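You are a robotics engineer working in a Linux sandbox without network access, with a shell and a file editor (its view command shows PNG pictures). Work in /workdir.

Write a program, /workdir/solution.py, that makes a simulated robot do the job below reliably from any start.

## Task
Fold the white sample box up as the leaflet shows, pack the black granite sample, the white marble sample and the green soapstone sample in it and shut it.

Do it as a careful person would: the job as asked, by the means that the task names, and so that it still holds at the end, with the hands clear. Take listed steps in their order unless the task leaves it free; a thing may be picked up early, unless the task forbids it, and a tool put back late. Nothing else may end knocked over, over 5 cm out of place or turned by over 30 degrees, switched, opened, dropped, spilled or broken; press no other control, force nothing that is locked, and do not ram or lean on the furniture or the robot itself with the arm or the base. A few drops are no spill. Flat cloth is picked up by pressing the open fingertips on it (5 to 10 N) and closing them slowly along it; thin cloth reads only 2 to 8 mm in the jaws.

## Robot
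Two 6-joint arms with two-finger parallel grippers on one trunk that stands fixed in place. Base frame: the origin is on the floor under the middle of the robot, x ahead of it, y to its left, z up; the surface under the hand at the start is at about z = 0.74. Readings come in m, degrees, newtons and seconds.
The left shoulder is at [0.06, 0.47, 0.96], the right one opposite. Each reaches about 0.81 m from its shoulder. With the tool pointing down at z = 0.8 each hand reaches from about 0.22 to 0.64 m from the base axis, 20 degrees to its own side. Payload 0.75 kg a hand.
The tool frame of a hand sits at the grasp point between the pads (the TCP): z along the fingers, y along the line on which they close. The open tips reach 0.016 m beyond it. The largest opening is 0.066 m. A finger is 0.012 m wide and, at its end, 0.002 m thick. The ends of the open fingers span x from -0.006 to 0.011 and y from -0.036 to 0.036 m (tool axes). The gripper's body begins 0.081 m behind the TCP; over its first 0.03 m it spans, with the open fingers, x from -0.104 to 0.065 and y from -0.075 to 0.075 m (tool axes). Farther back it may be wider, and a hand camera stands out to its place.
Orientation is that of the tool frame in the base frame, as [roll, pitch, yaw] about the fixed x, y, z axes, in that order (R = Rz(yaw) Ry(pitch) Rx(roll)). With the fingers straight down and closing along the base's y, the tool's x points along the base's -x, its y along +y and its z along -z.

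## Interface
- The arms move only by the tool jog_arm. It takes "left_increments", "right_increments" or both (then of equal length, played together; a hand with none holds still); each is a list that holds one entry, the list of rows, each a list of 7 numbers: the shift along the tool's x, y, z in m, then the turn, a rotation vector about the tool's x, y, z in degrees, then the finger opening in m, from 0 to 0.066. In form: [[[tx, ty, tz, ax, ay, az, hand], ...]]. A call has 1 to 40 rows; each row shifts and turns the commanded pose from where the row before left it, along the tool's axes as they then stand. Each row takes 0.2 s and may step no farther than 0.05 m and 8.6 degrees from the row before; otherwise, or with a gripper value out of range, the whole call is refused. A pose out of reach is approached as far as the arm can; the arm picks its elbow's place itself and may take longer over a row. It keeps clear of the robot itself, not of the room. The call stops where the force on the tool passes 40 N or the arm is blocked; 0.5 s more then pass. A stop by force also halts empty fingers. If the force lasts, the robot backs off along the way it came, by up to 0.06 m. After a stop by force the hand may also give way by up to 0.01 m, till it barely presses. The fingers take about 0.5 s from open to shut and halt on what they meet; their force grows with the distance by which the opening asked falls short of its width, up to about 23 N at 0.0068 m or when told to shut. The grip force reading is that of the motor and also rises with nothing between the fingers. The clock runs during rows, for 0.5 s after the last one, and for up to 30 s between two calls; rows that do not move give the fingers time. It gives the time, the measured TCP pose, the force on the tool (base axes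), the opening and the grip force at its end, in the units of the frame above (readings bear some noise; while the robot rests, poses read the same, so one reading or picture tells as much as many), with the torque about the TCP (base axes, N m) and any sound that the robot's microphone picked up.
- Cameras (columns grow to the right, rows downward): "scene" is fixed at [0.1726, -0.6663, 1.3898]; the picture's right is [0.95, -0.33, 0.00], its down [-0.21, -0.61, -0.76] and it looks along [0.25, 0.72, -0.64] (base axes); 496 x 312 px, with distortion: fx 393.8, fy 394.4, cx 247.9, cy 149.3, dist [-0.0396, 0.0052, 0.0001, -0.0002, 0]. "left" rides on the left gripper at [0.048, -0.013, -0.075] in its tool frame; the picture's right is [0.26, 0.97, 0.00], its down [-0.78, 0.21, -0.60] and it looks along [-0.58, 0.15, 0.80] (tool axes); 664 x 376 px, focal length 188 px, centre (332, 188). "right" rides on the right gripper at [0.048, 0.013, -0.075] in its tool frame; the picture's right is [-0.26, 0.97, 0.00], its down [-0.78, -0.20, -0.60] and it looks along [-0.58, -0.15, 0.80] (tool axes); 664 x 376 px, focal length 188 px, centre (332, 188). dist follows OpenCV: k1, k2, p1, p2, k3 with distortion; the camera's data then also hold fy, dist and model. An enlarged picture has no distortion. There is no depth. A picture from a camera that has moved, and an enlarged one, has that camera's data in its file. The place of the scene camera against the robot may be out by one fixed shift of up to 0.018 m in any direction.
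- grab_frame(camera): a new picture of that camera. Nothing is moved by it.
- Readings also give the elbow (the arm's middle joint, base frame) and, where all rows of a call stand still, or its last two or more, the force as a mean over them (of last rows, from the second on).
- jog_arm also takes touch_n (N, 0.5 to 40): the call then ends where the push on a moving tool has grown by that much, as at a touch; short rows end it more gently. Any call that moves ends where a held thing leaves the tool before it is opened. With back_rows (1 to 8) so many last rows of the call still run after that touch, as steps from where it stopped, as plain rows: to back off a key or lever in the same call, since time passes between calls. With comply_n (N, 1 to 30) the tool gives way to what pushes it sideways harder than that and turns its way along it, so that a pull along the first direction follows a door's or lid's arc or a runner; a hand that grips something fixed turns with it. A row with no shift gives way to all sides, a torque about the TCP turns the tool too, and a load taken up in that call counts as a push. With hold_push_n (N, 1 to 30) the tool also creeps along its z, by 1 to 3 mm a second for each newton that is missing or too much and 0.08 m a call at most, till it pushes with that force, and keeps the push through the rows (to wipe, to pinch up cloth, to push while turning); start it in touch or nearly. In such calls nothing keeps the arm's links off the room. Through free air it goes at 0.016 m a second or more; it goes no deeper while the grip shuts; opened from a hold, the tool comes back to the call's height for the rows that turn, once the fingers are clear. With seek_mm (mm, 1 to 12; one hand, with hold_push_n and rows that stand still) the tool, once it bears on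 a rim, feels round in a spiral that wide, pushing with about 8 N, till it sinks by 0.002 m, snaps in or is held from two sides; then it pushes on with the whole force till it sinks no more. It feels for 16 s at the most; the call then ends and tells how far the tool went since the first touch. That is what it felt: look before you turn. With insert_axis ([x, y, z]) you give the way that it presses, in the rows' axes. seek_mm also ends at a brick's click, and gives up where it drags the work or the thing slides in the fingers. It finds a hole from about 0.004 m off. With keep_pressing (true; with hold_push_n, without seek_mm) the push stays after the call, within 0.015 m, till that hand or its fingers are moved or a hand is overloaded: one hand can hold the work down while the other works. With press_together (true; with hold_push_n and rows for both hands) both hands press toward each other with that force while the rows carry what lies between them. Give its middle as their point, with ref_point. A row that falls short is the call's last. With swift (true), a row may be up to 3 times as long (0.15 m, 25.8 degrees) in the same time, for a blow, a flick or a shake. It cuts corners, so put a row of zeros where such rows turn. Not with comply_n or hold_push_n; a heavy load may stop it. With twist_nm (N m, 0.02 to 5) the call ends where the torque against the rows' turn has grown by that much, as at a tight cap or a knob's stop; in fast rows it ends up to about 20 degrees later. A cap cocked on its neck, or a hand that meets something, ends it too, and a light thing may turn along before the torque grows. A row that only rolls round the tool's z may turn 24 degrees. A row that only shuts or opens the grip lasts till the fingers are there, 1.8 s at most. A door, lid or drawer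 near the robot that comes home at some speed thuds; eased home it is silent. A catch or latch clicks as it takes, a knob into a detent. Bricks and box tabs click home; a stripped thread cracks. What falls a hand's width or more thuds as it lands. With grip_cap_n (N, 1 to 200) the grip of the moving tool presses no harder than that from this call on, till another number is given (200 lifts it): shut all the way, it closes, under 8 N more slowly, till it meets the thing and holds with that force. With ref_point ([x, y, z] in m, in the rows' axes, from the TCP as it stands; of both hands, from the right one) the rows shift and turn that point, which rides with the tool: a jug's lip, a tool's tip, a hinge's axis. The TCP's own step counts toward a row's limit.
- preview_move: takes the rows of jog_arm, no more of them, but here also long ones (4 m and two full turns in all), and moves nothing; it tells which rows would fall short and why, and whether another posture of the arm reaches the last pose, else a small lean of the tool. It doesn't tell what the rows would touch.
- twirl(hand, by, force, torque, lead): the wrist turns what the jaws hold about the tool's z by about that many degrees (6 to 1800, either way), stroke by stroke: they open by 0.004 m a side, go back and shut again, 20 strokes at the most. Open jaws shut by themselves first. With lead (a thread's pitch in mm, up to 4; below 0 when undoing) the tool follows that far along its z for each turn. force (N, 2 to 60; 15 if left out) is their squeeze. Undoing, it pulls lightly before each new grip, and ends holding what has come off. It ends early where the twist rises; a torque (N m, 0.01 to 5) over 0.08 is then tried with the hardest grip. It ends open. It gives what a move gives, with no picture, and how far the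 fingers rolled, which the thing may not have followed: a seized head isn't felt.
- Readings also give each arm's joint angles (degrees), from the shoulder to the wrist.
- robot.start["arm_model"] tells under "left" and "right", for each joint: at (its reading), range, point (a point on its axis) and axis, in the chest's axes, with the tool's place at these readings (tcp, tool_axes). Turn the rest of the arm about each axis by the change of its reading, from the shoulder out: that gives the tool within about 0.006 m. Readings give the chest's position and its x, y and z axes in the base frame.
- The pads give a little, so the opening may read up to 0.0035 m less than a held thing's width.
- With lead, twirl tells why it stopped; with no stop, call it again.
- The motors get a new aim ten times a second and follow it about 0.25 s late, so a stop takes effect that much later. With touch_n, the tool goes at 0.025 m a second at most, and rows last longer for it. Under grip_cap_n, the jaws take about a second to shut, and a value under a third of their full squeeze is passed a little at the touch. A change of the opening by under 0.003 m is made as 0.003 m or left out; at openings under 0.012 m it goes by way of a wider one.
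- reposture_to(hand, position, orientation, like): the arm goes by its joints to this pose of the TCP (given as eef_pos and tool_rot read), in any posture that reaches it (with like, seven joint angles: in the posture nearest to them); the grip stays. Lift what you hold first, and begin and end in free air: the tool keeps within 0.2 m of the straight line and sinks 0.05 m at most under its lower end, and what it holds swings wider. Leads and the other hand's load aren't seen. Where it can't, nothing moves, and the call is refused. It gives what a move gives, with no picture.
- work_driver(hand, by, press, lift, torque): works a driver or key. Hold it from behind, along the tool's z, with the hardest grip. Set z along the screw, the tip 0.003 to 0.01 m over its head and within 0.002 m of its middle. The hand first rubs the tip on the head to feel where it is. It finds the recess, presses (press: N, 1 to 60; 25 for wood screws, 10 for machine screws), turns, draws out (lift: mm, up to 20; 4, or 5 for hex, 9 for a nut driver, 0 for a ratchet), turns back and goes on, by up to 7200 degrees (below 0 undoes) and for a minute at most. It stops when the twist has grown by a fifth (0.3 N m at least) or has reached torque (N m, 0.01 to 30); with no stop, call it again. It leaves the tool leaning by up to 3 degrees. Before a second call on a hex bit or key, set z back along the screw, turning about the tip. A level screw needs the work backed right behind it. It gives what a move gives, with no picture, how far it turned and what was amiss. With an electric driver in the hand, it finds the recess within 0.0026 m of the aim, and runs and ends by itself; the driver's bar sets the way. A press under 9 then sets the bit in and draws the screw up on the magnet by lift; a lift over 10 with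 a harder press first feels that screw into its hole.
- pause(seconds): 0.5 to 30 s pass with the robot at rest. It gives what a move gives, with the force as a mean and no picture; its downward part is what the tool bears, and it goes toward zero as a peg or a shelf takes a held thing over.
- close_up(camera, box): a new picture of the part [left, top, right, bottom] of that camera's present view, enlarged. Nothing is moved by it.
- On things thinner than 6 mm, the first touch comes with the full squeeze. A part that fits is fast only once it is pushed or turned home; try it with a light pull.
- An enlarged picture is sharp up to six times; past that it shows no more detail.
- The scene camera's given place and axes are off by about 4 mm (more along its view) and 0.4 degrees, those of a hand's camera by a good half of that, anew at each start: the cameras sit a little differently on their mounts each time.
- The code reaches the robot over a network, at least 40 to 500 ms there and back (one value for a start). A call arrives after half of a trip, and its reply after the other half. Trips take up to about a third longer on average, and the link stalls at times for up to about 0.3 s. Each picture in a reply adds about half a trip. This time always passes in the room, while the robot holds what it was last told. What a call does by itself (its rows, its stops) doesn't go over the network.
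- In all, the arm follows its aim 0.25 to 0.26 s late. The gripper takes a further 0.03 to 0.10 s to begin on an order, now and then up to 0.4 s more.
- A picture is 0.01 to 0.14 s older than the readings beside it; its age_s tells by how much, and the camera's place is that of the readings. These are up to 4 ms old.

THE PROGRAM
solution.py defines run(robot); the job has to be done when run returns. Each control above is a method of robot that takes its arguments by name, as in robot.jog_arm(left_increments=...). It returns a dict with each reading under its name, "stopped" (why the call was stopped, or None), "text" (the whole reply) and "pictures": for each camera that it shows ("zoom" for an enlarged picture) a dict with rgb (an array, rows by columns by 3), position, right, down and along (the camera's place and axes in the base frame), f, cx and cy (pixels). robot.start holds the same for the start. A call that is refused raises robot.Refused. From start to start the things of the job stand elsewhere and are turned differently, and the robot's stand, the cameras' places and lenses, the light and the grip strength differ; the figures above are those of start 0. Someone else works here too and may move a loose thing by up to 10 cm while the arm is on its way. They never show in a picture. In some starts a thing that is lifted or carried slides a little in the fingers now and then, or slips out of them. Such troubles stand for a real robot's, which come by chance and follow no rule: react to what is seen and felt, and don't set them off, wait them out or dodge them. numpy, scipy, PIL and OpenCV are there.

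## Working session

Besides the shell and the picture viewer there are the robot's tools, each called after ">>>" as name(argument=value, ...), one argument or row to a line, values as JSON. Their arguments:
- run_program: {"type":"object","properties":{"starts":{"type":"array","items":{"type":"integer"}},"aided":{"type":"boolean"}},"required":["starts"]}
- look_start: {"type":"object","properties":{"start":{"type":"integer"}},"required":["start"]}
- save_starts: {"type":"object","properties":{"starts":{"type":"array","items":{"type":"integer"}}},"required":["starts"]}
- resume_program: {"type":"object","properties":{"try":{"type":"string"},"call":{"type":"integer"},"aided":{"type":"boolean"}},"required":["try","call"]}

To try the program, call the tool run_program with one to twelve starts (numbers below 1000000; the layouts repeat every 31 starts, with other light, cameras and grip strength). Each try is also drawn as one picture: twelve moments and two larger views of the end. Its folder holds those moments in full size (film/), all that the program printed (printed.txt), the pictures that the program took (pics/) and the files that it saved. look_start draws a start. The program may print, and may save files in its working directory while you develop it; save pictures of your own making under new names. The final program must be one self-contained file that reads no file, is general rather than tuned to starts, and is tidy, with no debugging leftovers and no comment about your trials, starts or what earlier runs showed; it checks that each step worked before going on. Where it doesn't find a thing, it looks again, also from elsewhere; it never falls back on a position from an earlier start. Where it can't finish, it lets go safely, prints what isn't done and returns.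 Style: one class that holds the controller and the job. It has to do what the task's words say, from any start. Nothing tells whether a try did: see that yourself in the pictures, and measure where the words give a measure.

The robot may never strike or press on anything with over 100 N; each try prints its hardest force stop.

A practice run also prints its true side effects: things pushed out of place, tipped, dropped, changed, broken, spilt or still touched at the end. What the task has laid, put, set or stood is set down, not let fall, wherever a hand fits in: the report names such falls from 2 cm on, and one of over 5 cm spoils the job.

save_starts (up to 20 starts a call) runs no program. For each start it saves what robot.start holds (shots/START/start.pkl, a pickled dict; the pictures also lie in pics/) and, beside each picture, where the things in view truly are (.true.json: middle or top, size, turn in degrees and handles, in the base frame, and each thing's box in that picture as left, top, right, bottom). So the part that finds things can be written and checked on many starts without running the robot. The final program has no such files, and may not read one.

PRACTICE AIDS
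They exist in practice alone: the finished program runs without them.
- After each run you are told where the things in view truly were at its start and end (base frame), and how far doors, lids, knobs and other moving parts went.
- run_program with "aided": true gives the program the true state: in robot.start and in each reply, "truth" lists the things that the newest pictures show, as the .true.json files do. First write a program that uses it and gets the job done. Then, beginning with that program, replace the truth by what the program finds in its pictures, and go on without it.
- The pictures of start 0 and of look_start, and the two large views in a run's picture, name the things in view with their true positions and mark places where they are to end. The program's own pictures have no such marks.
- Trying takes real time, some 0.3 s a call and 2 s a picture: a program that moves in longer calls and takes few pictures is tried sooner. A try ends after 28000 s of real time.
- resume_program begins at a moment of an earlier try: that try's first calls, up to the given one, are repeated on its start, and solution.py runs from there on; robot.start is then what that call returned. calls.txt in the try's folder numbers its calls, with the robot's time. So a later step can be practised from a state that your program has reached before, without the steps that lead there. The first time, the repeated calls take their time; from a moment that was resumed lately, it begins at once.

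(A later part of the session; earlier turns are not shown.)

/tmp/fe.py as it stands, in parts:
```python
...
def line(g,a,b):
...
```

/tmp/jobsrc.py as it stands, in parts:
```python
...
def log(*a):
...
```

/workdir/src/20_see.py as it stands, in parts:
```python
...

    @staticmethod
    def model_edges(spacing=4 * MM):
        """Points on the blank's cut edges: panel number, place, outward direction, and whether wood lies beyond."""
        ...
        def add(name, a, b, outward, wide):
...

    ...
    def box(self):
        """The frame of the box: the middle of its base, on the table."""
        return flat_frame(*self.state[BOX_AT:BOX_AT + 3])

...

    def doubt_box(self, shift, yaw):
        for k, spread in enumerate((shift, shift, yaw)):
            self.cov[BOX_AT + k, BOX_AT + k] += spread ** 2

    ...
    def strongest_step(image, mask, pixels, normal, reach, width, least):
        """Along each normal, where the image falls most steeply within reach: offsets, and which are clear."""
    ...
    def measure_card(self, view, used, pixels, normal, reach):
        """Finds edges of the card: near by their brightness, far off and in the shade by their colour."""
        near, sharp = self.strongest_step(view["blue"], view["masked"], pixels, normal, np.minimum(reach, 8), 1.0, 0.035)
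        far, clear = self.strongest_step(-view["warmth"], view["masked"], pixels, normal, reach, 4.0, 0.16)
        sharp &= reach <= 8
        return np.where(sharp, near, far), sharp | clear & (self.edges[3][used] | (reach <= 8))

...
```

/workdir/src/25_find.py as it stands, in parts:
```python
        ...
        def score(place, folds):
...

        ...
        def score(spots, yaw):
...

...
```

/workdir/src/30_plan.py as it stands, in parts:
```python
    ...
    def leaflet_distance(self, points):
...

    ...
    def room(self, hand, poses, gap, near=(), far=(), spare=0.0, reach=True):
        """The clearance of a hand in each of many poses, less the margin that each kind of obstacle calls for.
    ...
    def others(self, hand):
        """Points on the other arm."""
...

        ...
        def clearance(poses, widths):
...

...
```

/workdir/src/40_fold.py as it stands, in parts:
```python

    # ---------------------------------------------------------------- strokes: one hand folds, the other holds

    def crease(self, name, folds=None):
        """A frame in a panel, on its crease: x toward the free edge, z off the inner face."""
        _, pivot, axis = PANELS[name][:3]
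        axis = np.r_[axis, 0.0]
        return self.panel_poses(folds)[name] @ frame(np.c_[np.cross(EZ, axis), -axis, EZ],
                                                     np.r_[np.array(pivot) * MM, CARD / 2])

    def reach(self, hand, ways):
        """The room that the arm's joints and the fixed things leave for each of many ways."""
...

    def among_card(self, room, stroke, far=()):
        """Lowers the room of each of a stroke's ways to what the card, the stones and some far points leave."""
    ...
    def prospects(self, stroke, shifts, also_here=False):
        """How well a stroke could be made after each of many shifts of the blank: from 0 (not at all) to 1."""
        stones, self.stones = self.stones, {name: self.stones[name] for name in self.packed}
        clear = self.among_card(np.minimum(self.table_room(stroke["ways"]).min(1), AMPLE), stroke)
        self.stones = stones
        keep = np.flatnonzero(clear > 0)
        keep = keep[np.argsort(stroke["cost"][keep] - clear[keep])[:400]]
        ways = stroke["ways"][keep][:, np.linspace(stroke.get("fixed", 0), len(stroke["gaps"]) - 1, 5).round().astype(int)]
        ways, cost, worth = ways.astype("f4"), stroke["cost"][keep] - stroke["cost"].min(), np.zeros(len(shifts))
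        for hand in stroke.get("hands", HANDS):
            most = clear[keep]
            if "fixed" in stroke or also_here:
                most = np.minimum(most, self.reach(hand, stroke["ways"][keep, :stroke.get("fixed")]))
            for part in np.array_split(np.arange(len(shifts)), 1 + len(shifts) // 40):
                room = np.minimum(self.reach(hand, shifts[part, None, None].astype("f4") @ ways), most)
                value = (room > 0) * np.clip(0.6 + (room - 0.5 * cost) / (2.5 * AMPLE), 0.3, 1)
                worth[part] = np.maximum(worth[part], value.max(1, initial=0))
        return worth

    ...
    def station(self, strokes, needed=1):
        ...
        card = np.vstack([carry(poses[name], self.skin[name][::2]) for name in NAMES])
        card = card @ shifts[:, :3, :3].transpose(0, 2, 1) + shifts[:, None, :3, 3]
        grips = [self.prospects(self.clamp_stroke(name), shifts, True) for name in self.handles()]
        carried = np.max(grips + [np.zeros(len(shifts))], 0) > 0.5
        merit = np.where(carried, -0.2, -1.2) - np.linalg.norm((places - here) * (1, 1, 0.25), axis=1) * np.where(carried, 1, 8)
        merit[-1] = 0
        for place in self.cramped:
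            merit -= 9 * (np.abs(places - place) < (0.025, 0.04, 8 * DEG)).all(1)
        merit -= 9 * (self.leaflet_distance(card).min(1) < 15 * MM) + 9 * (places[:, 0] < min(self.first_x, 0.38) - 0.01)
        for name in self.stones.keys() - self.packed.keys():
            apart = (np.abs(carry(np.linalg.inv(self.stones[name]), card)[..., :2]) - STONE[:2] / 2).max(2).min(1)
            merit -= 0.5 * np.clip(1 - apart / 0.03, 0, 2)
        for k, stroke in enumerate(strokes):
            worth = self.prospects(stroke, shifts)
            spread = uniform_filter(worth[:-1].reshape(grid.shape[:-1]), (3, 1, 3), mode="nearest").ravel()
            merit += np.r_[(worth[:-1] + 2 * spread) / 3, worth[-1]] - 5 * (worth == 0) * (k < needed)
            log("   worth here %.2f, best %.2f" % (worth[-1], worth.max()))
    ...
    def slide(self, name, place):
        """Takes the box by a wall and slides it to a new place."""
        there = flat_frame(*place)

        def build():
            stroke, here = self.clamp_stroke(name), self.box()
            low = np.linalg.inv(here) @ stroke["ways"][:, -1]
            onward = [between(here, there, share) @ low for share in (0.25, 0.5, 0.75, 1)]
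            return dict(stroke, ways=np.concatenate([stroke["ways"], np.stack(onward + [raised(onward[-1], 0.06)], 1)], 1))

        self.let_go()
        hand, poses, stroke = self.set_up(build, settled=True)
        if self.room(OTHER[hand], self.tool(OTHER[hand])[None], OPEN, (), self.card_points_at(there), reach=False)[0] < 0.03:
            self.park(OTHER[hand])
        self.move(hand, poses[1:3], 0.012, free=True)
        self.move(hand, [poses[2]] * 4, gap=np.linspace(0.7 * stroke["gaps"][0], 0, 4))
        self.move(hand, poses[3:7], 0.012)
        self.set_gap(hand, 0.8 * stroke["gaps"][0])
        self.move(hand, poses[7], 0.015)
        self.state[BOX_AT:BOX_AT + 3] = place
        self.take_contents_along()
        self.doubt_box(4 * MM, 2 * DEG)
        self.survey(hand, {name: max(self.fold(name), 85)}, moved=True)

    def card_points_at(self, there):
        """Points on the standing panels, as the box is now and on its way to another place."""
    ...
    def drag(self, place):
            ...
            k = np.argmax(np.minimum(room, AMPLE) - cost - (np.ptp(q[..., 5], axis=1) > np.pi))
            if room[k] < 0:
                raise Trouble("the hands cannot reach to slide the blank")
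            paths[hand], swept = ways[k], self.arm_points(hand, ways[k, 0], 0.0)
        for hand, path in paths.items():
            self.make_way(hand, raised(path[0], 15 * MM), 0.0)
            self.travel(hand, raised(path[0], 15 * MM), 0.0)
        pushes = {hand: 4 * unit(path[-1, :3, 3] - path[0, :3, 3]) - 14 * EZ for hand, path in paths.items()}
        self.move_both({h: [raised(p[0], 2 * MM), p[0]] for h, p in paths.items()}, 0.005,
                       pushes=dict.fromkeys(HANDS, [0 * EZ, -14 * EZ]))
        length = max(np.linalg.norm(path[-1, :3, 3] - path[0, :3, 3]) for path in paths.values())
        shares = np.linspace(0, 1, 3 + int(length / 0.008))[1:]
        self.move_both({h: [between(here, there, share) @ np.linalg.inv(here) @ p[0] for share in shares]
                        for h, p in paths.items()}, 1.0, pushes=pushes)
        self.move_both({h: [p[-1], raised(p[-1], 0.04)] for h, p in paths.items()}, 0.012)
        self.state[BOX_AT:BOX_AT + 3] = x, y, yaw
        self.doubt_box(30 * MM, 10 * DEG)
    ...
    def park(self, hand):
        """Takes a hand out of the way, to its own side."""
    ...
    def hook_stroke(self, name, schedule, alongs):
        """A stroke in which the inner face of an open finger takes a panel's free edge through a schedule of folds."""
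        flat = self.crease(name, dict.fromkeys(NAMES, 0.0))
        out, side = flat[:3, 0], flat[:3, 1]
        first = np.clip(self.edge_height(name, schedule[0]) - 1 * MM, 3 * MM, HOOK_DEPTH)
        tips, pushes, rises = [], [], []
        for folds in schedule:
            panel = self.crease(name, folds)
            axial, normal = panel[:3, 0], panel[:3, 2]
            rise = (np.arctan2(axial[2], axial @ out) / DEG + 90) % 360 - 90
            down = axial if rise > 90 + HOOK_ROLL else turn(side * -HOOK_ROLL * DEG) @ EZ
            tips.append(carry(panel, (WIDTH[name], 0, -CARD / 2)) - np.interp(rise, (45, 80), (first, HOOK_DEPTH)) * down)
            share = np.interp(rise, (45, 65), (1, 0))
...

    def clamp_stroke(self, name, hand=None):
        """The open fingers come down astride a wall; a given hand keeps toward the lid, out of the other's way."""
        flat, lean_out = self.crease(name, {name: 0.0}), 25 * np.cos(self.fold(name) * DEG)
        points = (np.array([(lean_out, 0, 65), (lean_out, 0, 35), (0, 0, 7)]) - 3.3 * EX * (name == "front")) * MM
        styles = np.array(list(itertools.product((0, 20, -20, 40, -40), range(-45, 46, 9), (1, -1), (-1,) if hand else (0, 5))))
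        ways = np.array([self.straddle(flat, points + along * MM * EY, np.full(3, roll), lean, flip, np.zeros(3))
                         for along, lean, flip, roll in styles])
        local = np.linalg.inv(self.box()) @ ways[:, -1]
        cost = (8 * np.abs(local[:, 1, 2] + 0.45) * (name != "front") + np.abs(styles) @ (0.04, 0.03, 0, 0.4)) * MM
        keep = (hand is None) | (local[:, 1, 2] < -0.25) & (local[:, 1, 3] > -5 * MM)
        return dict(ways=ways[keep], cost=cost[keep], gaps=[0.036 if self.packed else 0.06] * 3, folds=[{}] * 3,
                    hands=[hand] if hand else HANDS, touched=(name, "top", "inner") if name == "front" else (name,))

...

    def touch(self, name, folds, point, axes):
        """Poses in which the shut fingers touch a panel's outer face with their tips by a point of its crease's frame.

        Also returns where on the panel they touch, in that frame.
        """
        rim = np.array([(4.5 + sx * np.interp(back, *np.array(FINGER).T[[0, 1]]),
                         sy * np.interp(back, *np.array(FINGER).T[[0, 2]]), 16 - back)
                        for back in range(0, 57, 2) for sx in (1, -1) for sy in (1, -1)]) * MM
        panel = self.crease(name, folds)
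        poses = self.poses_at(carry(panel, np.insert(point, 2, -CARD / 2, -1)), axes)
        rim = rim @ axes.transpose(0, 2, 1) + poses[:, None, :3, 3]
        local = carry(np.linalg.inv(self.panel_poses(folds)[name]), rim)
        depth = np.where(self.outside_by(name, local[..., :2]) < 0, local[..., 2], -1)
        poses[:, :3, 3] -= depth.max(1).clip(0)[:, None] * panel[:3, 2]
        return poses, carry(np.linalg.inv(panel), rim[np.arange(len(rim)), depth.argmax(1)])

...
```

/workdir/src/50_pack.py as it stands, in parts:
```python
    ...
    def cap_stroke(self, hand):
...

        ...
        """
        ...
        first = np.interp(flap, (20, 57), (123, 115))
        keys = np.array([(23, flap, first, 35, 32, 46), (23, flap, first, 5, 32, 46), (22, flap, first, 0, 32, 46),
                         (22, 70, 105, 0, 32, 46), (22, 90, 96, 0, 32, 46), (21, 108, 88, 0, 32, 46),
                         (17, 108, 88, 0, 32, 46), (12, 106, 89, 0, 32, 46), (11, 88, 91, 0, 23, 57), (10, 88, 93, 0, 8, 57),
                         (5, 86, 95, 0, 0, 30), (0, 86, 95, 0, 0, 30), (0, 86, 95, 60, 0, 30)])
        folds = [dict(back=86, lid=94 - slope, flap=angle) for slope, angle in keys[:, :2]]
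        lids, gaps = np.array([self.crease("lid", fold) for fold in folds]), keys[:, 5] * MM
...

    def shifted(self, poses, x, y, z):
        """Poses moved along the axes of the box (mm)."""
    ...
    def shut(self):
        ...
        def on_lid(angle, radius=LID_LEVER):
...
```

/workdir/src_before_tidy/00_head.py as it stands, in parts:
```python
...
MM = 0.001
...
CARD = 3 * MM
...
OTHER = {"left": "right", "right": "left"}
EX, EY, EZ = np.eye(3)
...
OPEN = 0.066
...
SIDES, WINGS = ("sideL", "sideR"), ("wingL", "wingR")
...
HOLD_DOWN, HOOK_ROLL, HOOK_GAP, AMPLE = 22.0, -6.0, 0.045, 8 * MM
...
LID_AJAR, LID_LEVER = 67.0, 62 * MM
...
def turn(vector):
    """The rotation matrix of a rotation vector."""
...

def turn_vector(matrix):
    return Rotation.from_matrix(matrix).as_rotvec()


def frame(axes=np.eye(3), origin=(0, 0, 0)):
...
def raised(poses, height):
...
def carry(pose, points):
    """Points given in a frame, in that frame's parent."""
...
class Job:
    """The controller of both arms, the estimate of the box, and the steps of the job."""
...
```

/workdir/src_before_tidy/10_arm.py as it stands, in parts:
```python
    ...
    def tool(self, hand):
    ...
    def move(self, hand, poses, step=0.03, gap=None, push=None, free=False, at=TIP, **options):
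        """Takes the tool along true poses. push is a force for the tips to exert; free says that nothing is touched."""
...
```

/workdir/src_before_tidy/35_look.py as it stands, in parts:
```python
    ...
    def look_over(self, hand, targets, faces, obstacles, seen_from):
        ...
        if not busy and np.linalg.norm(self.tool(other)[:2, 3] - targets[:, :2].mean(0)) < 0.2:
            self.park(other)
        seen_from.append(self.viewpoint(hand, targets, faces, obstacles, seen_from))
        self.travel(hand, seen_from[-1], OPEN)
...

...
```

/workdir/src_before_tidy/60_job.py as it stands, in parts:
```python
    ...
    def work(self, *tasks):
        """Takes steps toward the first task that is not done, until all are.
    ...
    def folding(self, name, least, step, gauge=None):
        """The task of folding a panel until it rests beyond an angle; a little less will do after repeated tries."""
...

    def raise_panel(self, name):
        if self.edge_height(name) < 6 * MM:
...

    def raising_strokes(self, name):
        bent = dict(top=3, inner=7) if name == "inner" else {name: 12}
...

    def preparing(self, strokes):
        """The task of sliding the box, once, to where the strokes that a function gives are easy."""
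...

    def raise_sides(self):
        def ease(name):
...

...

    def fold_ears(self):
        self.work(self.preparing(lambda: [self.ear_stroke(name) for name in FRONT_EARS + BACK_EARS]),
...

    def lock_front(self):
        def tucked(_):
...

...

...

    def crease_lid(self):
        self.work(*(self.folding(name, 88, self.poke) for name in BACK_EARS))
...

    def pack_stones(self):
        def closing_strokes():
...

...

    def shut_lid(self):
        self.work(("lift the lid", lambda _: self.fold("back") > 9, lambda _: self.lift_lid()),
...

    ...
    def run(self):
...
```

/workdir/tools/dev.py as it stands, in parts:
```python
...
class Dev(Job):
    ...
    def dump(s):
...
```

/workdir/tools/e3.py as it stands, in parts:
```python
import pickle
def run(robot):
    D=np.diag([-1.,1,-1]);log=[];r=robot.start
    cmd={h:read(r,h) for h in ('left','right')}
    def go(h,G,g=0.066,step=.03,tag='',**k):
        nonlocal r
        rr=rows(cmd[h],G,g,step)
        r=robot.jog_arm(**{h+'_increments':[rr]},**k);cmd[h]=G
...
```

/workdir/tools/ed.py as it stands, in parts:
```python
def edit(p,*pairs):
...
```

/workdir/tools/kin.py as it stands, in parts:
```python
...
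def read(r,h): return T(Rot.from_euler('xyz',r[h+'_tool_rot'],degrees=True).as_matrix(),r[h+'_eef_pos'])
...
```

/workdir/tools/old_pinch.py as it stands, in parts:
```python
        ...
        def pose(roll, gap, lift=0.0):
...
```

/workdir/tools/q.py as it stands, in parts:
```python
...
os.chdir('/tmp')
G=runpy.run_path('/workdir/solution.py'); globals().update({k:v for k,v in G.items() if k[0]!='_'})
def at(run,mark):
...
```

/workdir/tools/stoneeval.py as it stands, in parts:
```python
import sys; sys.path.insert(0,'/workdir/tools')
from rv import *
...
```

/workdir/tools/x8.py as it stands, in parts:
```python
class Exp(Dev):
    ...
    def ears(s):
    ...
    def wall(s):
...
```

```bash
cd /workdir && cat > tools/wrap.py <<'E'
"""Wraps over-long lines at a comma or operator inside brackets, aligned with the opening bracket."""
import sys,glob,io,tokenize,ast
LIM=120
def wrap_once(lines):
    src="".join(lines); toks=list(tokenize.generate_tokens(io.StringIO(src).readline))
    stack=[]; cands={}
    for k,t in enumerate(toks):
        if t.type==tokenize.OP and t.string in '([{': stack.append(t.end[1])
        elif t.type==tokenize.OP and t.string in ')]}': stack.pop()
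        elif stack and t.type==tokenize.OP and t.string==',' and toks[k+1].type!=tokenize.NL and toks[k+1].string not in ')]}':
            cands.setdefault(t.end[0],[]).append((len(stack),0,t.end[1],stack[-1]))
        elif stack and t.type==tokenize.NAME and t.string in('for','if','and','or') and toks[k-1].end[0]==t.start[0]:
            cands.setdefault(t.start[0],[]).append((len(stack),-1,t.start[1]-1,stack[-1]))
        elif stack and t.type==tokenize.OP and t.string in '+-' and t.line[t.end[1]]==' ' and toks[k-1].end[0]==t.start[0]:
            cands.setdefault(t.start[0],[]).append((len(stack),1,t.start[1]-1,stack[-1]))
    for n,l in enumerate(lines,1):
        if len(l.rstrip('\n'))>LIM and not l.lstrip().startswith('log(') and l not in bad:
            ok=[c for c in cands.get(n,[]) if c[2]<=LIM and c[3]+len(l[c[2]:].strip())<=LIM and c[3]<c[2]]
            if not ok: bad.add(l); continue
            d,_,col,ind=min(ok,key=lambda c:(c[0],c[1],-c[2]))
            lines[n-1:n]=[l[:col].rstrip()+'\n',' '*ind+l[col:].lstrip()]
            return True
    return False
for f in sorted(glob.glob('/workdir/src/*.py')):
    head=[] if f.endswith('00_head.py') else ['class X:\n']
    lines=head+open(f).readlines(); before=ast.dump(ast.parse("".join(lines))); bad=set()
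    while wrap_once(lines): pass
    assert ast.dump(ast.parse("".join(lines)))==before
    open(f,'w').write("".join(lines[len(head):]))
    for l in lines:
        if l in bad: print(f[-12:],l,end='')
E
cp -r src /tmp/src_prewrap; python3 tools/wrap.py; diff /tmp/src_prewrap src | grep '^>' | cut -c3- | wc -l
```

```text
c/25_find.py         """The corners of all panels: panel number, place and outward normal, each panel's first, and which start a cut."""
c/25_find.py         """The pose of the leaflet, a sheet that leans back from its foot: paper inside its lower edges, wood outside."""
c/25_find.py         """The pose of a stone in a picture, or None. It is sought on the bare table, or anywhere within reach of near."""
c/40_fold.py         """The best hand and way for a stroke, the pose in which the other hand holds the card down, and the clearance."""
c/40_fold.py         """One finger of an open hand rolls the inner wall over and down, while the other comes down behind the front wall.
c/50_pack.py         """One hand pushes the lid over and then backs the box, while the other guides the flap in and presses it home."""
110
```

```bash
cd /workdir && python3 - <<'E'
import sys; sys.path.insert(0,'tools')
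from ed import edit
def doc(f,*pairs):
    s=open('/workdir/src/'+f).read()
    for name,text in pairs:
        i=s.index('def '+name+'('); j=s.index(':\n',i)+2
        ind=len(s[s.rindex('\n',0,i)+1:i])+4
        assert not s[j:].lstrip().startswith('"""'),name
        s=s[:j]+' '*ind+'"""'+text+'"""\n'+s[j:]
    open('/workdir/src/'+f,'w').write(s)
edit('src/25_find.py',
("The corners of all panels: panel number, place and outward normal, each panel's first, and which start a cut.","The panels' corners: panel number, place and outward normal, each panel's first, and which start a cut."),
("The pose of the leaflet, a sheet that leans back from its foot: paper inside its lower edges, wood outside.","The pose of the leaflet, a sheet that leans back: paper inside its lower edges, wood outside."),
("The pose of a stone in a picture, or None. It is sought on the bare table, or anywhere within reach of near.","The pose of a stone in a picture, or None. It is sought on the bare table, or within reach of near."))
edit('src/40_fold.py',
("The best hand and way for a stroke, the pose in which the other hand holds the card down, and the clearance.","The best hand and way for a stroke, the pose in which the other hand holds the card, and the clearance."),
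("One finger of an open hand rolls the inner wall over and down, while the other comes down behind the front wall.","One open finger rolls the inner wall over and down, while the other comes down outside the front wall."),
('''    # ---------------------------------------------------------------- strokes: one hand folds, the other holds
''','''    # ---------------------------------------------------------------- strokes: one hand folds, the other holds
    #
    # A stroke is a dict. ways: many ways to make it, each a row of tool poses. cost: how awkward each way is.
    # gaps, folds, pushes: the opening, the card's folds and the force along it. touched: the panels it works on.
    # holds: points of the box at which the other hand may hold it down. hands: the hands that may make it.
    # held: over so many poses the other hand is at the box already. fixed: so many poses do not move with the box.
'''),
('''    @staticmethod
    def straddle(''','''    # ---------------------------------------------------------------- raising panels

    @staticmethod
    def straddle('''),
('''    def clamp_stroke(''','''    # ---------------------------------------------------------------- the front wall

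    def clamp_stroke('''),
('''    def touch(self''','''    # ---------------------------------------------------------------- the ears

    def touch(self'''))
edit('src/50_pack.py',("One hand pushes the lid over and then backs the box, while the other guides the flap in and presses it home.","One hand pushes the lid over and then backs the box; the other guides the flap in and presses it home."))
doc('00_head.py',("raised","Poses moved straight up."),("cuboid","The corners of a block."),("flat_frame","An upright frame at a place on the table."),("sample","An image's values at pixels that need not be whole."),("turn_vector","The rotation vector of a rotation matrix."),("frame","The 4 x 4 pose with these axes and this origin."))
doc('10_arm.py',("note","Takes over the readings of a reply and counts the clicks that it tells of."),("tool","The true pose of a hand's tool, as far as it is known."),("move_both","As move, for one or both hands, with the arguments given by hand."),("set_gap","Moves the fingers alone."))
doc('20_see.py',("fold","The estimated angle of a panel's fold, in degrees."),("doubt_box","Allows that the box has shifted and turned by about so much."),("expect","Sets the estimate of a fold, in degrees."),("mount","The pose of a hand's camera in its tool frame."))
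doc('30_plan.py',("leaflet_distance","How far points keep from the leaflet and from the space behind it."),("table_room","How far the body of a hand in these poses keeps from the table."))
doc('40_fold.py',("edge_height","How high a panel's free edge stands over the table."),("sweep","Angles from first to last, at most a step apart."))
doc('50_pack.py',("take_contents_along","Keeps the packed stones' poses in step with that of the box."),("shut","Shuts the lid and looks whether it has stayed shut."))
doc('60_job.py',("raise_panel","Bends a panel's edge off the table, unless it is so already, and folds the panel."),("raising_strokes","The strokes that it takes to fold a flat panel."),("raise_sides","Step 2 of the leaflet, the easier side first."),("fold_ears","Step 3: the four ears."),("lock_front","Steps 4 to 6: the front wall goes up, its inner wall over the ears, and the tabs into their slots."),("crease_lid","Folds the back ears, the wings and the flap so far in that they clear the walls when the lid comes over."),("pack_stones","Packs the samples in the order in which the task names them."),("shut_lid","Steps 7 to 9: the back wall goes up and the lid over, with its wings and its flap inside."),("run","Does the stages in their order, says what came of it and takes the hands away."))
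E
cat > tools/final.py <<'E'
"""Builds the final solution.py: the sources without their logging."""
import glob,py_compile,re
lines=[l for f in sorted(glob.glob('/workdir/src/*.py')) for l in open(f) if not l.lstrip().startswith('log(')]
src="".join(lines).rstrip('\n')+'\n\n\ndef run(robot):\n    Job(robot).run()\n'
src=re.sub(r'([^\n])\n(    # -{20})',r'\1\n\n\2',src)
open('/workdir/solution.py','w').write(src); py_compile.compile('/workdir/solution.py',doraise=True)
print(src.count('\n'),'lines; long:',sum(len(l)>120 for l in src.split('\n')), 'log:', len(re.findall(r'[^.]\blog\(',src)))
E
python3 tools/wrap.py; python3 tools/final.py; diff /tmp/src_prewrap src | grep '^>' | cut -c3- | grep -v '"""' | sed -n 1,125p | cut -c1-130 | awk '{s=$0; sub(/^ +/,"",s); if(length(s)<16 && length(s)>0) print}'
```

```text
2351 lines; long: 0 log: 0
                                          0.035)
                                  q[-1]))
                                                                                                        0.06)
                                                                                          floor]
    #
                                                                           - 0.01)
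                                                                                                 -EZ]
                                      gaps / 2))
                    folds=[{}] * 6,
                         stop], 0.015)
```

```bash
cd /workdir && for f in src/*.py; do diff /tmp/src_prewrap/$(basename $f) $f | grep '^>' | cut -c3- | grep -v '"""' | grep -v "^ *#" | grep . ; done
```

```text
                    card=np.minimum.reduce([cool, np.where(value < 0.7, plain, 1),
                                            (0.22 - groove) / 0.06]).clip(-1, 1) * lit,
                    black=np.minimum.reduce([not_wood, plain, (0.8 - value) / 0.08]).clip(-1, 1),
                    green=green.clip(-1, 1),
            axis, pivot = poses[name][:3, :3] @ np.r_[axis, 0], carry(poses[name],
                                                                      np.r_[np.array(pivot) * MM, CARD / 2])
        near, sharp = self.strongest_step(view["blue"], view["masked"], pixels, normal, np.minimum(reach, 8), 1.0,
                                          0.035)
            points = np.vstack([carry(slope, foot)
                                if sign > 0 else foot, carry(slope, np.r_[flank, flank * (-1, 1, 1)])])
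        fits &= ringed < (-0.1
                          if name == "white" else -0.4) if on_card else ringed < -0.55 and score(place) > 0.3 * area
        distance = np.maximum.reduce([spare / MM - back, back - 92, -aside, aside - 25,
                                      (aside - 2 - 0.42 * back) * 0.92,
                           + [carry(pose, self.skin["stone"]) for name, pose in self.stones.items()
                              if name not in without])
                leg = np.array([frame(origin=share * away) @ start
                                for share in np.linspace(0, 1, 2 + int(size / 0.012))])
                    found.append((size + 0.01 * (1 - up) + 30 * max(0, min(room[0], 4 * MM) - room.min() - 1 * MM),
                                  q[-1]))
            shifts = [size * unit(way) for size in (0.05, 0.1)
                      for way in itertools.product((-1, 0, 1), (-1, 0, 1), (0, 1))]
        weights, steps = np.linalg.norm(faces, axis=1) / np.linalg.norm(faces, axis=1).sum(), np.arange(-0.12, 0.121,
                                                                                                        0.06)
        eyes = np.array(list(itertools.product(steps, steps, (0.19, 0.24, 0.3)))) + np.r_[(weights @ targets)[:2],
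                                                                                          floor]
        blocked = (along > 0) & (along < distance[..., None]) & (np.sum(blockers ** 2, -1)[:, None]
                                                                 - along ** 2 < 0.02 ** 2)
        pixels = local[..., :2] / np.maximum(local[..., 2:],
                                             5 * MM) * 0.53 * blind.shape[0] + np.array(blind.shape[::-1]) / 2
        merit = np.sum(worth[at_eye] * clear,
                       1) - 0.02 * np.abs(q - self.goal[hand]).sum(1) - 0.1 * (1 + poses[:, 2, 2])
            self.stones[name] = pose if last is None or pose[:3, 0] @ last[:3,
                                                                           0] > 0 else pose @ frame(turn(EZ * np.pi))
            self.adjust(self.prepare(hand, self.robot.start["pictures"][hand]), self.finger_points,
                        self.measure_fingers, (14, 8, 4, 3))
        places = np.array(list(itertools.product(np.arange(0.28, 0.55, 0.06), np.arange(-0.14, 0.3, 0.06),
                                                 np.arange(0, 360, 20) * DEG)))
                any(self.spot_stone(view, name)
                    for view in sorted(views, key=lambda v: (v["hand"] == "left") == (name == "green")))
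        for k, (poses, gap,
                folds) in enumerate(zip(np.swapaxes(stroke["ways"], 0, 1), stroke["gaps"], stroke["folds"])):
        return self.among_card(self.reach(hand, stroke["ways"]), stroke, self.others(hand)
                               if stroke.get("held") else ())
        ways = stroke["ways"][keep][:,
                                    np.linspace(stroke.get("fixed", 0), len(stroke["gaps"]) - 1, 5).round().astype(int)]
        merit = np.where(carried, -0.2, -1.2) - np.linalg.norm((places - here) * (1, 1, 0.25),
                                                               axis=1) * np.where(carried, 1, 8)
        merit -= 9 * (self.leaflet_distance(card).min(1) < 15 * MM) + 9 * (places[:, 0] < min(self.first_x, 0.38)
                                                                           - 0.01)
            return dict(stroke,
                        ways=np.concatenate([stroke["ways"], np.stack(onward + [raised(onward[-1], 0.06)], 1)], 1))
        if self.room(OTHER[hand], self.tool(OTHER[hand])[None], OPEN, (), self.card_points_at(there),
                     reach=False)[0] < 0.03:
        return np.vstack([carry(between(here, there, share) @ np.linalg.inv(here), self.card_points()[::3])
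                          for share in (0, 0.5, 1)])
            merit = np.minimum(room,
                               AMPLE) - stroke["cost"] - 0.02 * (room < 0) - self.whim * self.dice.random(len(room))
            swept = np.vstack([self.arm_points(hand, pose, gap)
                               for pose, gap in zip(stroke["ways"][k], stroke["gaps"])])
            room = np.min([self.room(hand, ways[:, 0], 0.0, near, swept)]
                          + [self.room(hand, ways[:, k], 0.0) for k in (1, 2, 3)], 0)
            if (amiss is None
                or {*amiss} & {*stroke["touched"]}) and "held" not in stroke and doubts < 1 + (amiss is None):
        axes = Rotation.from_euler("xy", np.c_[leans, -rolls], degrees=True).as_matrix() @ np.c_[flip * EY, flip * EX,
                                                                                                 -EZ]
                    folds=[{name: angle} for angle in np.r_[angles, angles[-1] / 2]], out=flat[:3, 0],
                    holds=self.holds_for(name))
            self.move(hand, [reached] * 3 + [raised(reached, 3 * MM)], 0.01,
                      [self.opening(hand) - 3 * MM] * 2 + [OPEN] * 2,
            tips.append(carry(panel, (WIDTH[name], 0, -CARD / 2))
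                        - np.interp(rise, (45, 80), (first, HOOK_DEPTH)) * down)
            ways.append(self.straddle(flat, carry(np.linalg.inv(flat), tips) + along * MM * EY, rolls, lean, flip,
                                      gaps / 2))
        styles = np.array(list(itertools.product((0, 20, -20, 40, -40), range(-45, 46, 9), (1, -1), (-1,)
                                                 if hand else (0, 5))))
        keys = [(front, top, inner, 20, 2, 0), (90, top, inner, 18, 6, 0),
                (91, max(top, 38), max(inner, 22), 18, 12, 0),
        schedule = [{name: first}] + [{name: angle, side: np.interp(angle, (0, 45, 90, 150), yielding)}
                                      for angle in angles]
            ways.append([raised(taken, 0.06), taken, raised(taken, CARRY), raised(placed, CARRY), placed,
                         raised(placed, 0.06)])
        return dict(ways=np.array(ways), cost=np.array(cost), gaps=[OPEN, OPEN, 0.05, 0.05, 0.054, 0.054],
                    folds=[{}] * 6,
        free = [berth for berth in BERTHS
                if all(abs(berth - inside[0, 3] / MM) > 50 for inside in self.packed.values())]
            carry_along([raised(down, 8 * MM), down, raised(down, -1 * MM)], 0.004,
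                        np.outer([STONE_WEIGHT, STONE_WEIGHT, -4], EZ))
                grip = self.poses_at(np.array([15, along, 0]) * MM,
                                     turn(EZ * lean * DEG) @ np.c_[flip * EY, -flip * EZ, -EX])
                    folds=schedule[:1] + schedule + schedule[-1:], touched=("flap",),
                    holds=[(x, -68, 48) for x in (0, 40, -40)])
        stroke = self.poke_stroke("lid", schedule + [dict(back=90, lid=70), dict(back=90, lid=90)],
                                  np.r_[points, points[[-1, -1]]], axes)
        return dict(stroke, ways=ways, gaps=stroke["gaps"][:count], folds=stroke["folds"][:count],
                    touched=("lid", "flap"),
                    cost=10 * MM * np.abs(axes[:, :, 2] @ self.box()[:3, 1] + 0.75)
                    + 5 * MM * np.abs(axes[:, :, 2] @ self.box()[:3, 0]),
                         (17, 108, 88, 0, 32, 46), (12, 106, 89, 0, 32, 46), (11, 88, 91, 0, 23, 57),
                         (10, 88, 93, 0, 8, 57),
        self.move(hand, [raised(on_lid(LID_AJAR), 0.015), self.shifted(stop, 0, 12, 60), self.shifted(stop, 0, 12, 0),
                         stop], 0.015)
                self.stones[name] = flat_frame(*pose[:2, 3], np.arctan2(pose[1, 0], pose[0, 0]),
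                                               min(pose[2, 3], TABLE + 0.012))
            return min(self.prospects(stroke, np.eye(4)[None])[0]
                       for stroke in self.raising_strokes(name)) + self.crease(name)[0, 3]
        self.work(self.preparing(lambda: [stroke for name in WINGS + ("flap",)
                                          for stroke in self.raising_strokes(name)]),
                  *(self.folding(name, 88, self.raise_panel) for name in WINGS),
                  self.folding("flap", 40, self.raise_panel))
```

```bash
cd /workdir && cat > tools/ed2.py <<'E'
import re
def swap(f,*pairs):
    """Replaces whole statements, found by their text with any line breaks, by new text at the same indent."""
    p='/workdir/src/'+f; s=open(p).read()
    for start,new in pairs:
        assert s.count(start)==1,(f,start,s.count(start))
        i=s.rindex('\n',0,s.index(start))+1; ind=len(s[i:])-len(s[i:].lstrip(' ')); j=i; depth=0
        while True:
            k=s.index('\n',j); line=s[j:k]; depth+=sum(map(line.count,'([{'))-sum(map(line.count,')]}')); j=k+1
            if depth==0: break
        s=s[:i]+''.join((' '*ind+l if l else '')+'\n' for l in new.split('\n'))+s[j:]
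    open(p,'w').write(s)
E
python3 - <<'E'
import sys; sys.path.insert(0,'/workdir/tools')
from ed2 import swap
from ed import edit
swap('20_see.py',
('axis, pivot = poses[name][:3, :3] @ np.r_[axis, 0]','axis = poses[name][:3, :3] @ np.r_[axis, 0]\npivot = carry(poses[name], np.r_[np.array(pivot) * MM, CARD / 2])'),
('near, sharp = self.strongest_step(','masked = view["masked"]\nnear, sharp = self.strongest_step(view["blue"], masked, pixels, normal, np.minimum(reach, 8), 1.0, 0.035)'),
('far, clear = self.strongest_step(','far, clear = self.strongest_step(-view["warmth"], masked, pixels, normal, reach, 4.0, 0.16)'))
swap('25_find.py',
('points = np.vstack([carry(slope, foot)','flanks = carry(slope, np.r_[flank, flank * (-1, 1, 1)])\npoints = np.vstack([carry(slope, foot) if sign > 0 else foot, flanks])'),
('fits &= ringed < (-0.1','if on_card:\n    fits &= ringed < (-0.1 if name == "white" else -0.4)\nelse:\n    fits &= ringed < -0.55 and score(place) > 0.3 * area'))
swap('30_plan.py',
('found.append((size + 0.01 * (1 - up)','pinched = max(0, min(room[0], 4 * MM) - room.min() - 1 * MM)\nfound.append((size + 0.01 * (1 - up) + 30 * pinched, q[-1]))'))
swap('35_look.py',
('weights, steps = np.linalg.norm(faces','weights = np.linalg.norm(faces, axis=1) / np.linalg.norm(faces, axis=1).sum()\nsteps = np.arange(-0.12, 0.121, 0.06)'),
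('eyes = np.array(list(itertools.product(steps','eyes = np.array(list(itertools.product(steps, steps, (0.19, 0.24, 0.3))))\neyes += np.r_[(weights @ targets)[:2], floor]'),
('blocked = (along > 0)','aside = np.sum(blockers ** 2, -1)[:, None] - along ** 2\nblocked = (along > 0) & (along < distance[..., None]) & (aside < 0.02 ** 2)'),
('pixels = local[..., :2] / np.maximum','focal, centre = 0.53 * blind.shape[0], np.array(blind.shape[::-1]) / 2\npixels = local[..., :2] / np.maximum(local[..., 2:], 5 * MM) * focal + centre'),
('merit = np.sum(worth[at_eye] * clear','merit = np.sum(worth[at_eye] * clear, 1)\nmerit -= 0.02 * np.abs(q - self.goal[hand]).sum(1) + 0.1 * (1 + poses[:, 2, 2])'),
('self.stones[name] = pose if last is None','reversed_ends = last is not None and pose[:3, 0] @ last[:3, 0] <= 0\nself.stones[name] = pose @ frame(turn(EZ * np.pi * reversed_ends))'))
swap('40_fold.py',
('for k, (poses, gap,','stations = zip(np.swapaxes(stroke["ways"], 0, 1), stroke["gaps"], stroke["folds"])\nfor k, (poses, gap, folds) in enumerate(stations):'),
('return self.among_card(self.reach(hand','far = self.others(hand) if stroke.get("held") else ()\nreturn self.among_card(self.reach(hand, stroke["ways"]), stroke, far)'),
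('ways = stroke["ways"][keep][:,','samples = np.linspace(stroke.get("fixed", 0), len(stroke["gaps"]) - 1, 5).round().astype(int)'),
('ways, cost, worth = ways.astype','ways = stroke["ways"][keep][:, samples].astype("f4")\ncost, worth = stroke["cost"][keep] - stroke["cost"].min(), np.zeros(len(shifts))'),
('merit = np.where(carried, -0.2, -1.2)','distance = np.linalg.norm((places - here) * (1, 1, 0.25), axis=1)\nmerit = np.where(carried, -0.2 - distance, -1.2 - 8 * distance)'),
('merit -= 9 * (self.leaflet_distance(card)','merit -= 9 * (self.leaflet_distance(card).min(1) < 15 * MM)\nmerit -= 9 * (places[:, 0] < min(self.first_x, 0.38) - 0.01)'),
('ways=np.concatenate([stroke["ways"], np.stack(onward','@@'),
('if self.room(OTHER[hand], self.tool(OTHER[hand])[None]','other, swept = OTHER[hand], self.card_points_at(there)\nif self.room(other, self.tool(other)[None], OPEN, (), swept, reach=False)[0] < 0.03:'),
('merit = np.minimum(room,\n','merit = np.minimum(room, AMPLE) - stroke["cost"] - 0.02 * (room < 0)\nmerit -= self.whim * self.dice.random(len(room))'),
('if (amiss is None\n','doubtful = amiss is None or {*amiss} & {*stroke["touched"]}\nif doubtful and "held" not in stroke and doubts < 1 + (amiss is None):'),
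('axes = Rotation.from_euler("xy"','axes = Rotation.from_euler("xy", np.c_[leans, -rolls], degrees=True).as_matrix()\naxes = axes @ np.c_[flip * EY, flip * EX, -EZ]'),
('ways.append(self.straddle(flat, carry(np.linalg.inv(flat), tips)','points = carry(np.linalg.inv(flat), tips) + along * MM * EY\nways.append(self.straddle(flat, points, rolls, lean, flip, gaps / 2))'),
('styles = np.array(list(itertools','rolls = (-1,) if hand else (0, 5)\nstyles = np.array(list(itertools.product((0, 20, -20, 40, -40), range(-45, 46, 9), (1, -1), rolls)))'),
('keys = [(front, top, inner, 20, 2, 0)','''keys = [(front, top, inner, 20, 2, 0),
        (90, top, inner, 18, 6, 0),
        (91, max(top, 38), max(inner, 22), 18, 12, 0),
        (91, 60, 28, 30, 4, -4) if sprung else (91, 64, 22, 24, 8, 0),
        (90, 64, 22, 36, 3, 0),
        (89, 72, 30, 34, 4, 4),
        (89, 80, 36, 34, 7, 3),
        (89, 96, 52, 38, 6, 0)]'''))
E
grep -n -B3 -A6 "@@" src/40_fold.py
```

```text
Traceback (most recent call last):
  File "<stdin>", line 20, in <module>
  File "/workdir/tools/ed2.py", line 6, in swap
    assert s.count(start)==1,(f,start,s.count(start))
           ^^^^^^^^^^^^^^^^^
AssertionError: ('40_fold.py', 'if self.room(OTHER[hand], self.tool(OTHER[hand])[None]', 0)
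```

```bash
cd /workdir && python3 - <<'E'
import sys; sys.path.insert(0,'/workdir/tools')
from ed2 import swap
from ed import edit
swap('40_fold.py',
('for k, (poses, gap,','stations = zip(np.swapaxes(stroke["ways"], 0, 1), stroke["gaps"], stroke["folds"])\nfor k, (poses, gap, folds) in enumerate(stations):'),
('return self.among_card(self.reach(hand','far = self.others(hand) if stroke.get("held") else ()\nreturn self.among_card(self.reach(hand, stroke["ways"]), stroke, far)'),
('ways = stroke["ways"][keep][:,','samples = np.linspace(stroke.get("fixed", 0), len(stroke["gaps"]) - 1, 5).round().astype(int)'),
('ways, cost, worth = ways.astype','ways = stroke["ways"][keep][:, samples].astype("f4")\ncost, worth = stroke["cost"][keep] - stroke["cost"].min(), np.zeros(len(shifts))'),
('merit = np.where(carried, -0.2, -1.2)','distance = np.linalg.norm((places - here) * (1, 1, 0.25), axis=1)\nmerit = np.where(carried, -0.2 - distance, -1.2 - 8 * distance)'),
('merit -= 9 * (self.leaflet_distance(card)','merit -= 9 * (self.leaflet_distance(card).min(1) < 15 * MM)\nmerit -= 9 * (places[:, 0] < min(self.first_x, 0.38) - 0.01)'),
('return dict(stroke,\n','onward = np.stack(onward + [raised(onward[-1], 0.06)], 1)\nreturn dict(stroke, ways=np.concatenate([stroke["ways"], onward], 1))'),
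('if self.room(OTHER[hand], self.tool(OTHER[hand])[None]','other, swept = OTHER[hand], self.card_points_at(there)\nif self.room(other, self.tool(other)[None], OPEN, (), swept, reach=False)[0] < 0.03:'),
('merit = np.minimum(room,\n','merit = np.minimum(room, AMPLE) - stroke["cost"] - 0.02 * (room < 0)\nmerit -= self.whim * self.dice.random(len(room))'),
('if (amiss is None\n','doubtful = amiss is None or {*amiss} & {*stroke["touched"]}\nif doubtful and "held" not in stroke and doubts < 1 + (amiss is None):'),
('axes = Rotation.from_euler("xy"','axes = Rotation.from_euler("xy", np.c_[leans, -rolls], degrees=True).as_matrix()\naxes = axes @ np.c_[flip * EY, flip * EX, -EZ]'),
('ways.append(self.straddle(flat, carry(np.linalg.inv(flat), tips)','points = carry(np.linalg.inv(flat), tips) + along * MM * EY\nways.append(self.straddle(flat, points, rolls, lean, flip, gaps / 2))'),
('styles = np.array(list(itertools','rolls = (-1,) if hand else (0, 5)\nstyles = np.array(list(itertools.product((0, 20, -20, 40, -40), range(-45, 46, 9), (1, -1), rolls)))'),
('keys = [(front, top, inner, 20, 2, 0)','''keys = [(front, top, inner, 20, 2, 0),
        (90, top, inner, 18, 6, 0),
        (91, max(top, 38), max(inner, 22), 18, 12, 0),
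        (91, 60, 28, 30, 4, -4) if sprung else (91, 64, 22, 24, 8, 0),
        (90, 64, 22, 36, 3, 0),
        (89, 72, 30, 34, 4, 4),
        (89, 80, 36, 34, 7, 3),
        (89, 96, 52, 38, 6, 0)]'''))
edit('src/40_fold.py',("< 0.03:\n            self.park(OTHER[hand])","< 0.03:\n            self.park(other)"))
swap('50_pack.py',
('return dict(ways=np.array(ways), cost=np.array(cost), gaps=[OPEN, OPEN','return dict(ways=np.array(ways), cost=np.array(cost), gaps=[OPEN, OPEN, 0.05, 0.05, 0.054, 0.054],\n            folds=[{}] * 6, touched=(name, *self.packed), fixed=3)'),
('return dict(stroke, ways=ways, gaps=stroke["gaps"][:count]','''lean = axes[:, :, 2] @ self.box()[:3, :3]
return dict(stroke, ways=ways, gaps=stroke["gaps"][:count], folds=stroke["folds"][:count],
            cost=10 * MM * np.abs(lean[:, 1] + 0.75) + 5 * MM * np.abs(lean[:, 0]),
            touched=("lid", "flap"), holds=[(x, -68, 48) for x in (0, 40, -40)])'''),
('keys = np.array([(23, flap, first, 35','''keys = np.array([(23, flap, first, 35, 32, 46), (23, flap, first, 5, 32, 46), (22, flap, first, 0, 32, 46),
                 (22, 70, 105, 0, 32, 46), (22, 90, 96, 0, 32, 46), (21, 108, 88, 0, 32, 46),
                 (17, 108, 88, 0, 32, 46), (12, 106, 89, 0, 32, 46),
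                 (11, 88, 91, 0, 23, 57), (10, 88, 93, 0, 8, 57),
                 (5, 86, 95, 0, 0, 30), (0, 86, 95, 0, 0, 30), (0, 86, 95, 60, 0, 30)])'''),
('self.move(hand, [raised(on_lid(LID_AJAR), 0.015)','behind = [self.shifted(stop, 0, 12, height) for height in (60, 0)]\nself.move(hand, [raised(on_lid(LID_AJAR), 0.015), *behind, stop], 0.015)'))
swap('60_job.py',
('return min(self.prospects(stroke, np.eye(4)[None])[0]','worth = min(self.prospects(stroke, np.eye(4)[None])[0] for stroke in self.raising_strokes(name))\nreturn worth + self.crease(name)[0, 3]'),
('self.work(self.preparing(lambda: [stroke for name in WINGS','''self.work(self.preparing(lambda: sum(map(self.raising_strokes, WINGS + ("flap",)), [])),
          *(self.folding(name, 88, self.raise_panel) for name in WINGS),
          self.folding("flap", 40, self.raise_panel))'''))
E
python3 tools/wrap.py; python3 tools/final.py; grep -n -A4 "def clamp_stroke" src/40_fold.py | head -3; sed -n '/def clamp_stroke/,/def clamp(/p' src/40_fold.py; python3 tools/b.py; (timeout 550 python3 tools/fake.py 3 2>&1 | tail -2) & (timeout 550 python3 tools/fake.py 9 2>&1 | tail -2); wait
```

```text
2354 lines; long: 0 log: 0
442:    def clamp_stroke(self, name, hand=None):
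443-        """The open fingers come down astride a wall; a given hand keeps toward the lid, out of the other's way."""
444-        flat, lean_out = self.crease(name, {name: 0.0}), 25 * np.cos(self.fold(name) * DEG)
    def clamp_stroke(self, name, hand=None):
        """The open fingers come down astride a wall; a given hand keeps toward the lid, out of the other's way."""
        flat, lean_out = self.crease(name, {name: 0.0}), 25 * np.cos(self.fold(name) * DEG)
        points = (np.array([(lean_out, 0, 65), (lean_out, 0, 35), (0, 0, 7)]) - 3.3 * EX * (name == "front")) * MM
        rolls = (-1,) if hand else (0, 5)
        styles = np.array(list(itertools.product((0, 20, -20, 40, -40), range(-45, 46, 9), (1, -1), rolls)))
        ways = np.array([self.straddle(flat, points + along * MM * EY, np.full(3, roll), lean, flip, np.zeros(3))
                         for along, lean, flip, roll in styles])
        local = np.linalg.inv(self.box()) @ ways[:, -1]
        cost = (8 * np.abs(local[:, 1, 2] + 0.45) * (name != "front") + np.abs(styles) @ (0.04, 0.03, 0, 0.4)) * MM
        keep = (hand is None) | (local[:, 1, 2] < -0.25) & (local[:, 1, 3] > -5 * MM)
        return dict(ways=ways[keep], cost=cost[keep], gaps=[0.036 if self.packed else 0.06] * 3, folds=[{}] * 3,
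                    hands=[hand] if hand else HANDS, touched=(name, "top", "inner") if name == "front" else (name,))

    def clamp(self, name, hand=None):
The box is folded, packed and shut.
3 cpu 172 t 1023 moves 5 drags 4 tight [-2.2, 1.9, 0.7, 0.9, 1.5]
The box is folded, packed and shut.
9 cpu 186 t 945 moves 5 drags 0 tight [-10.2, -3.8, -1.0, -0.5, 0.7]
```

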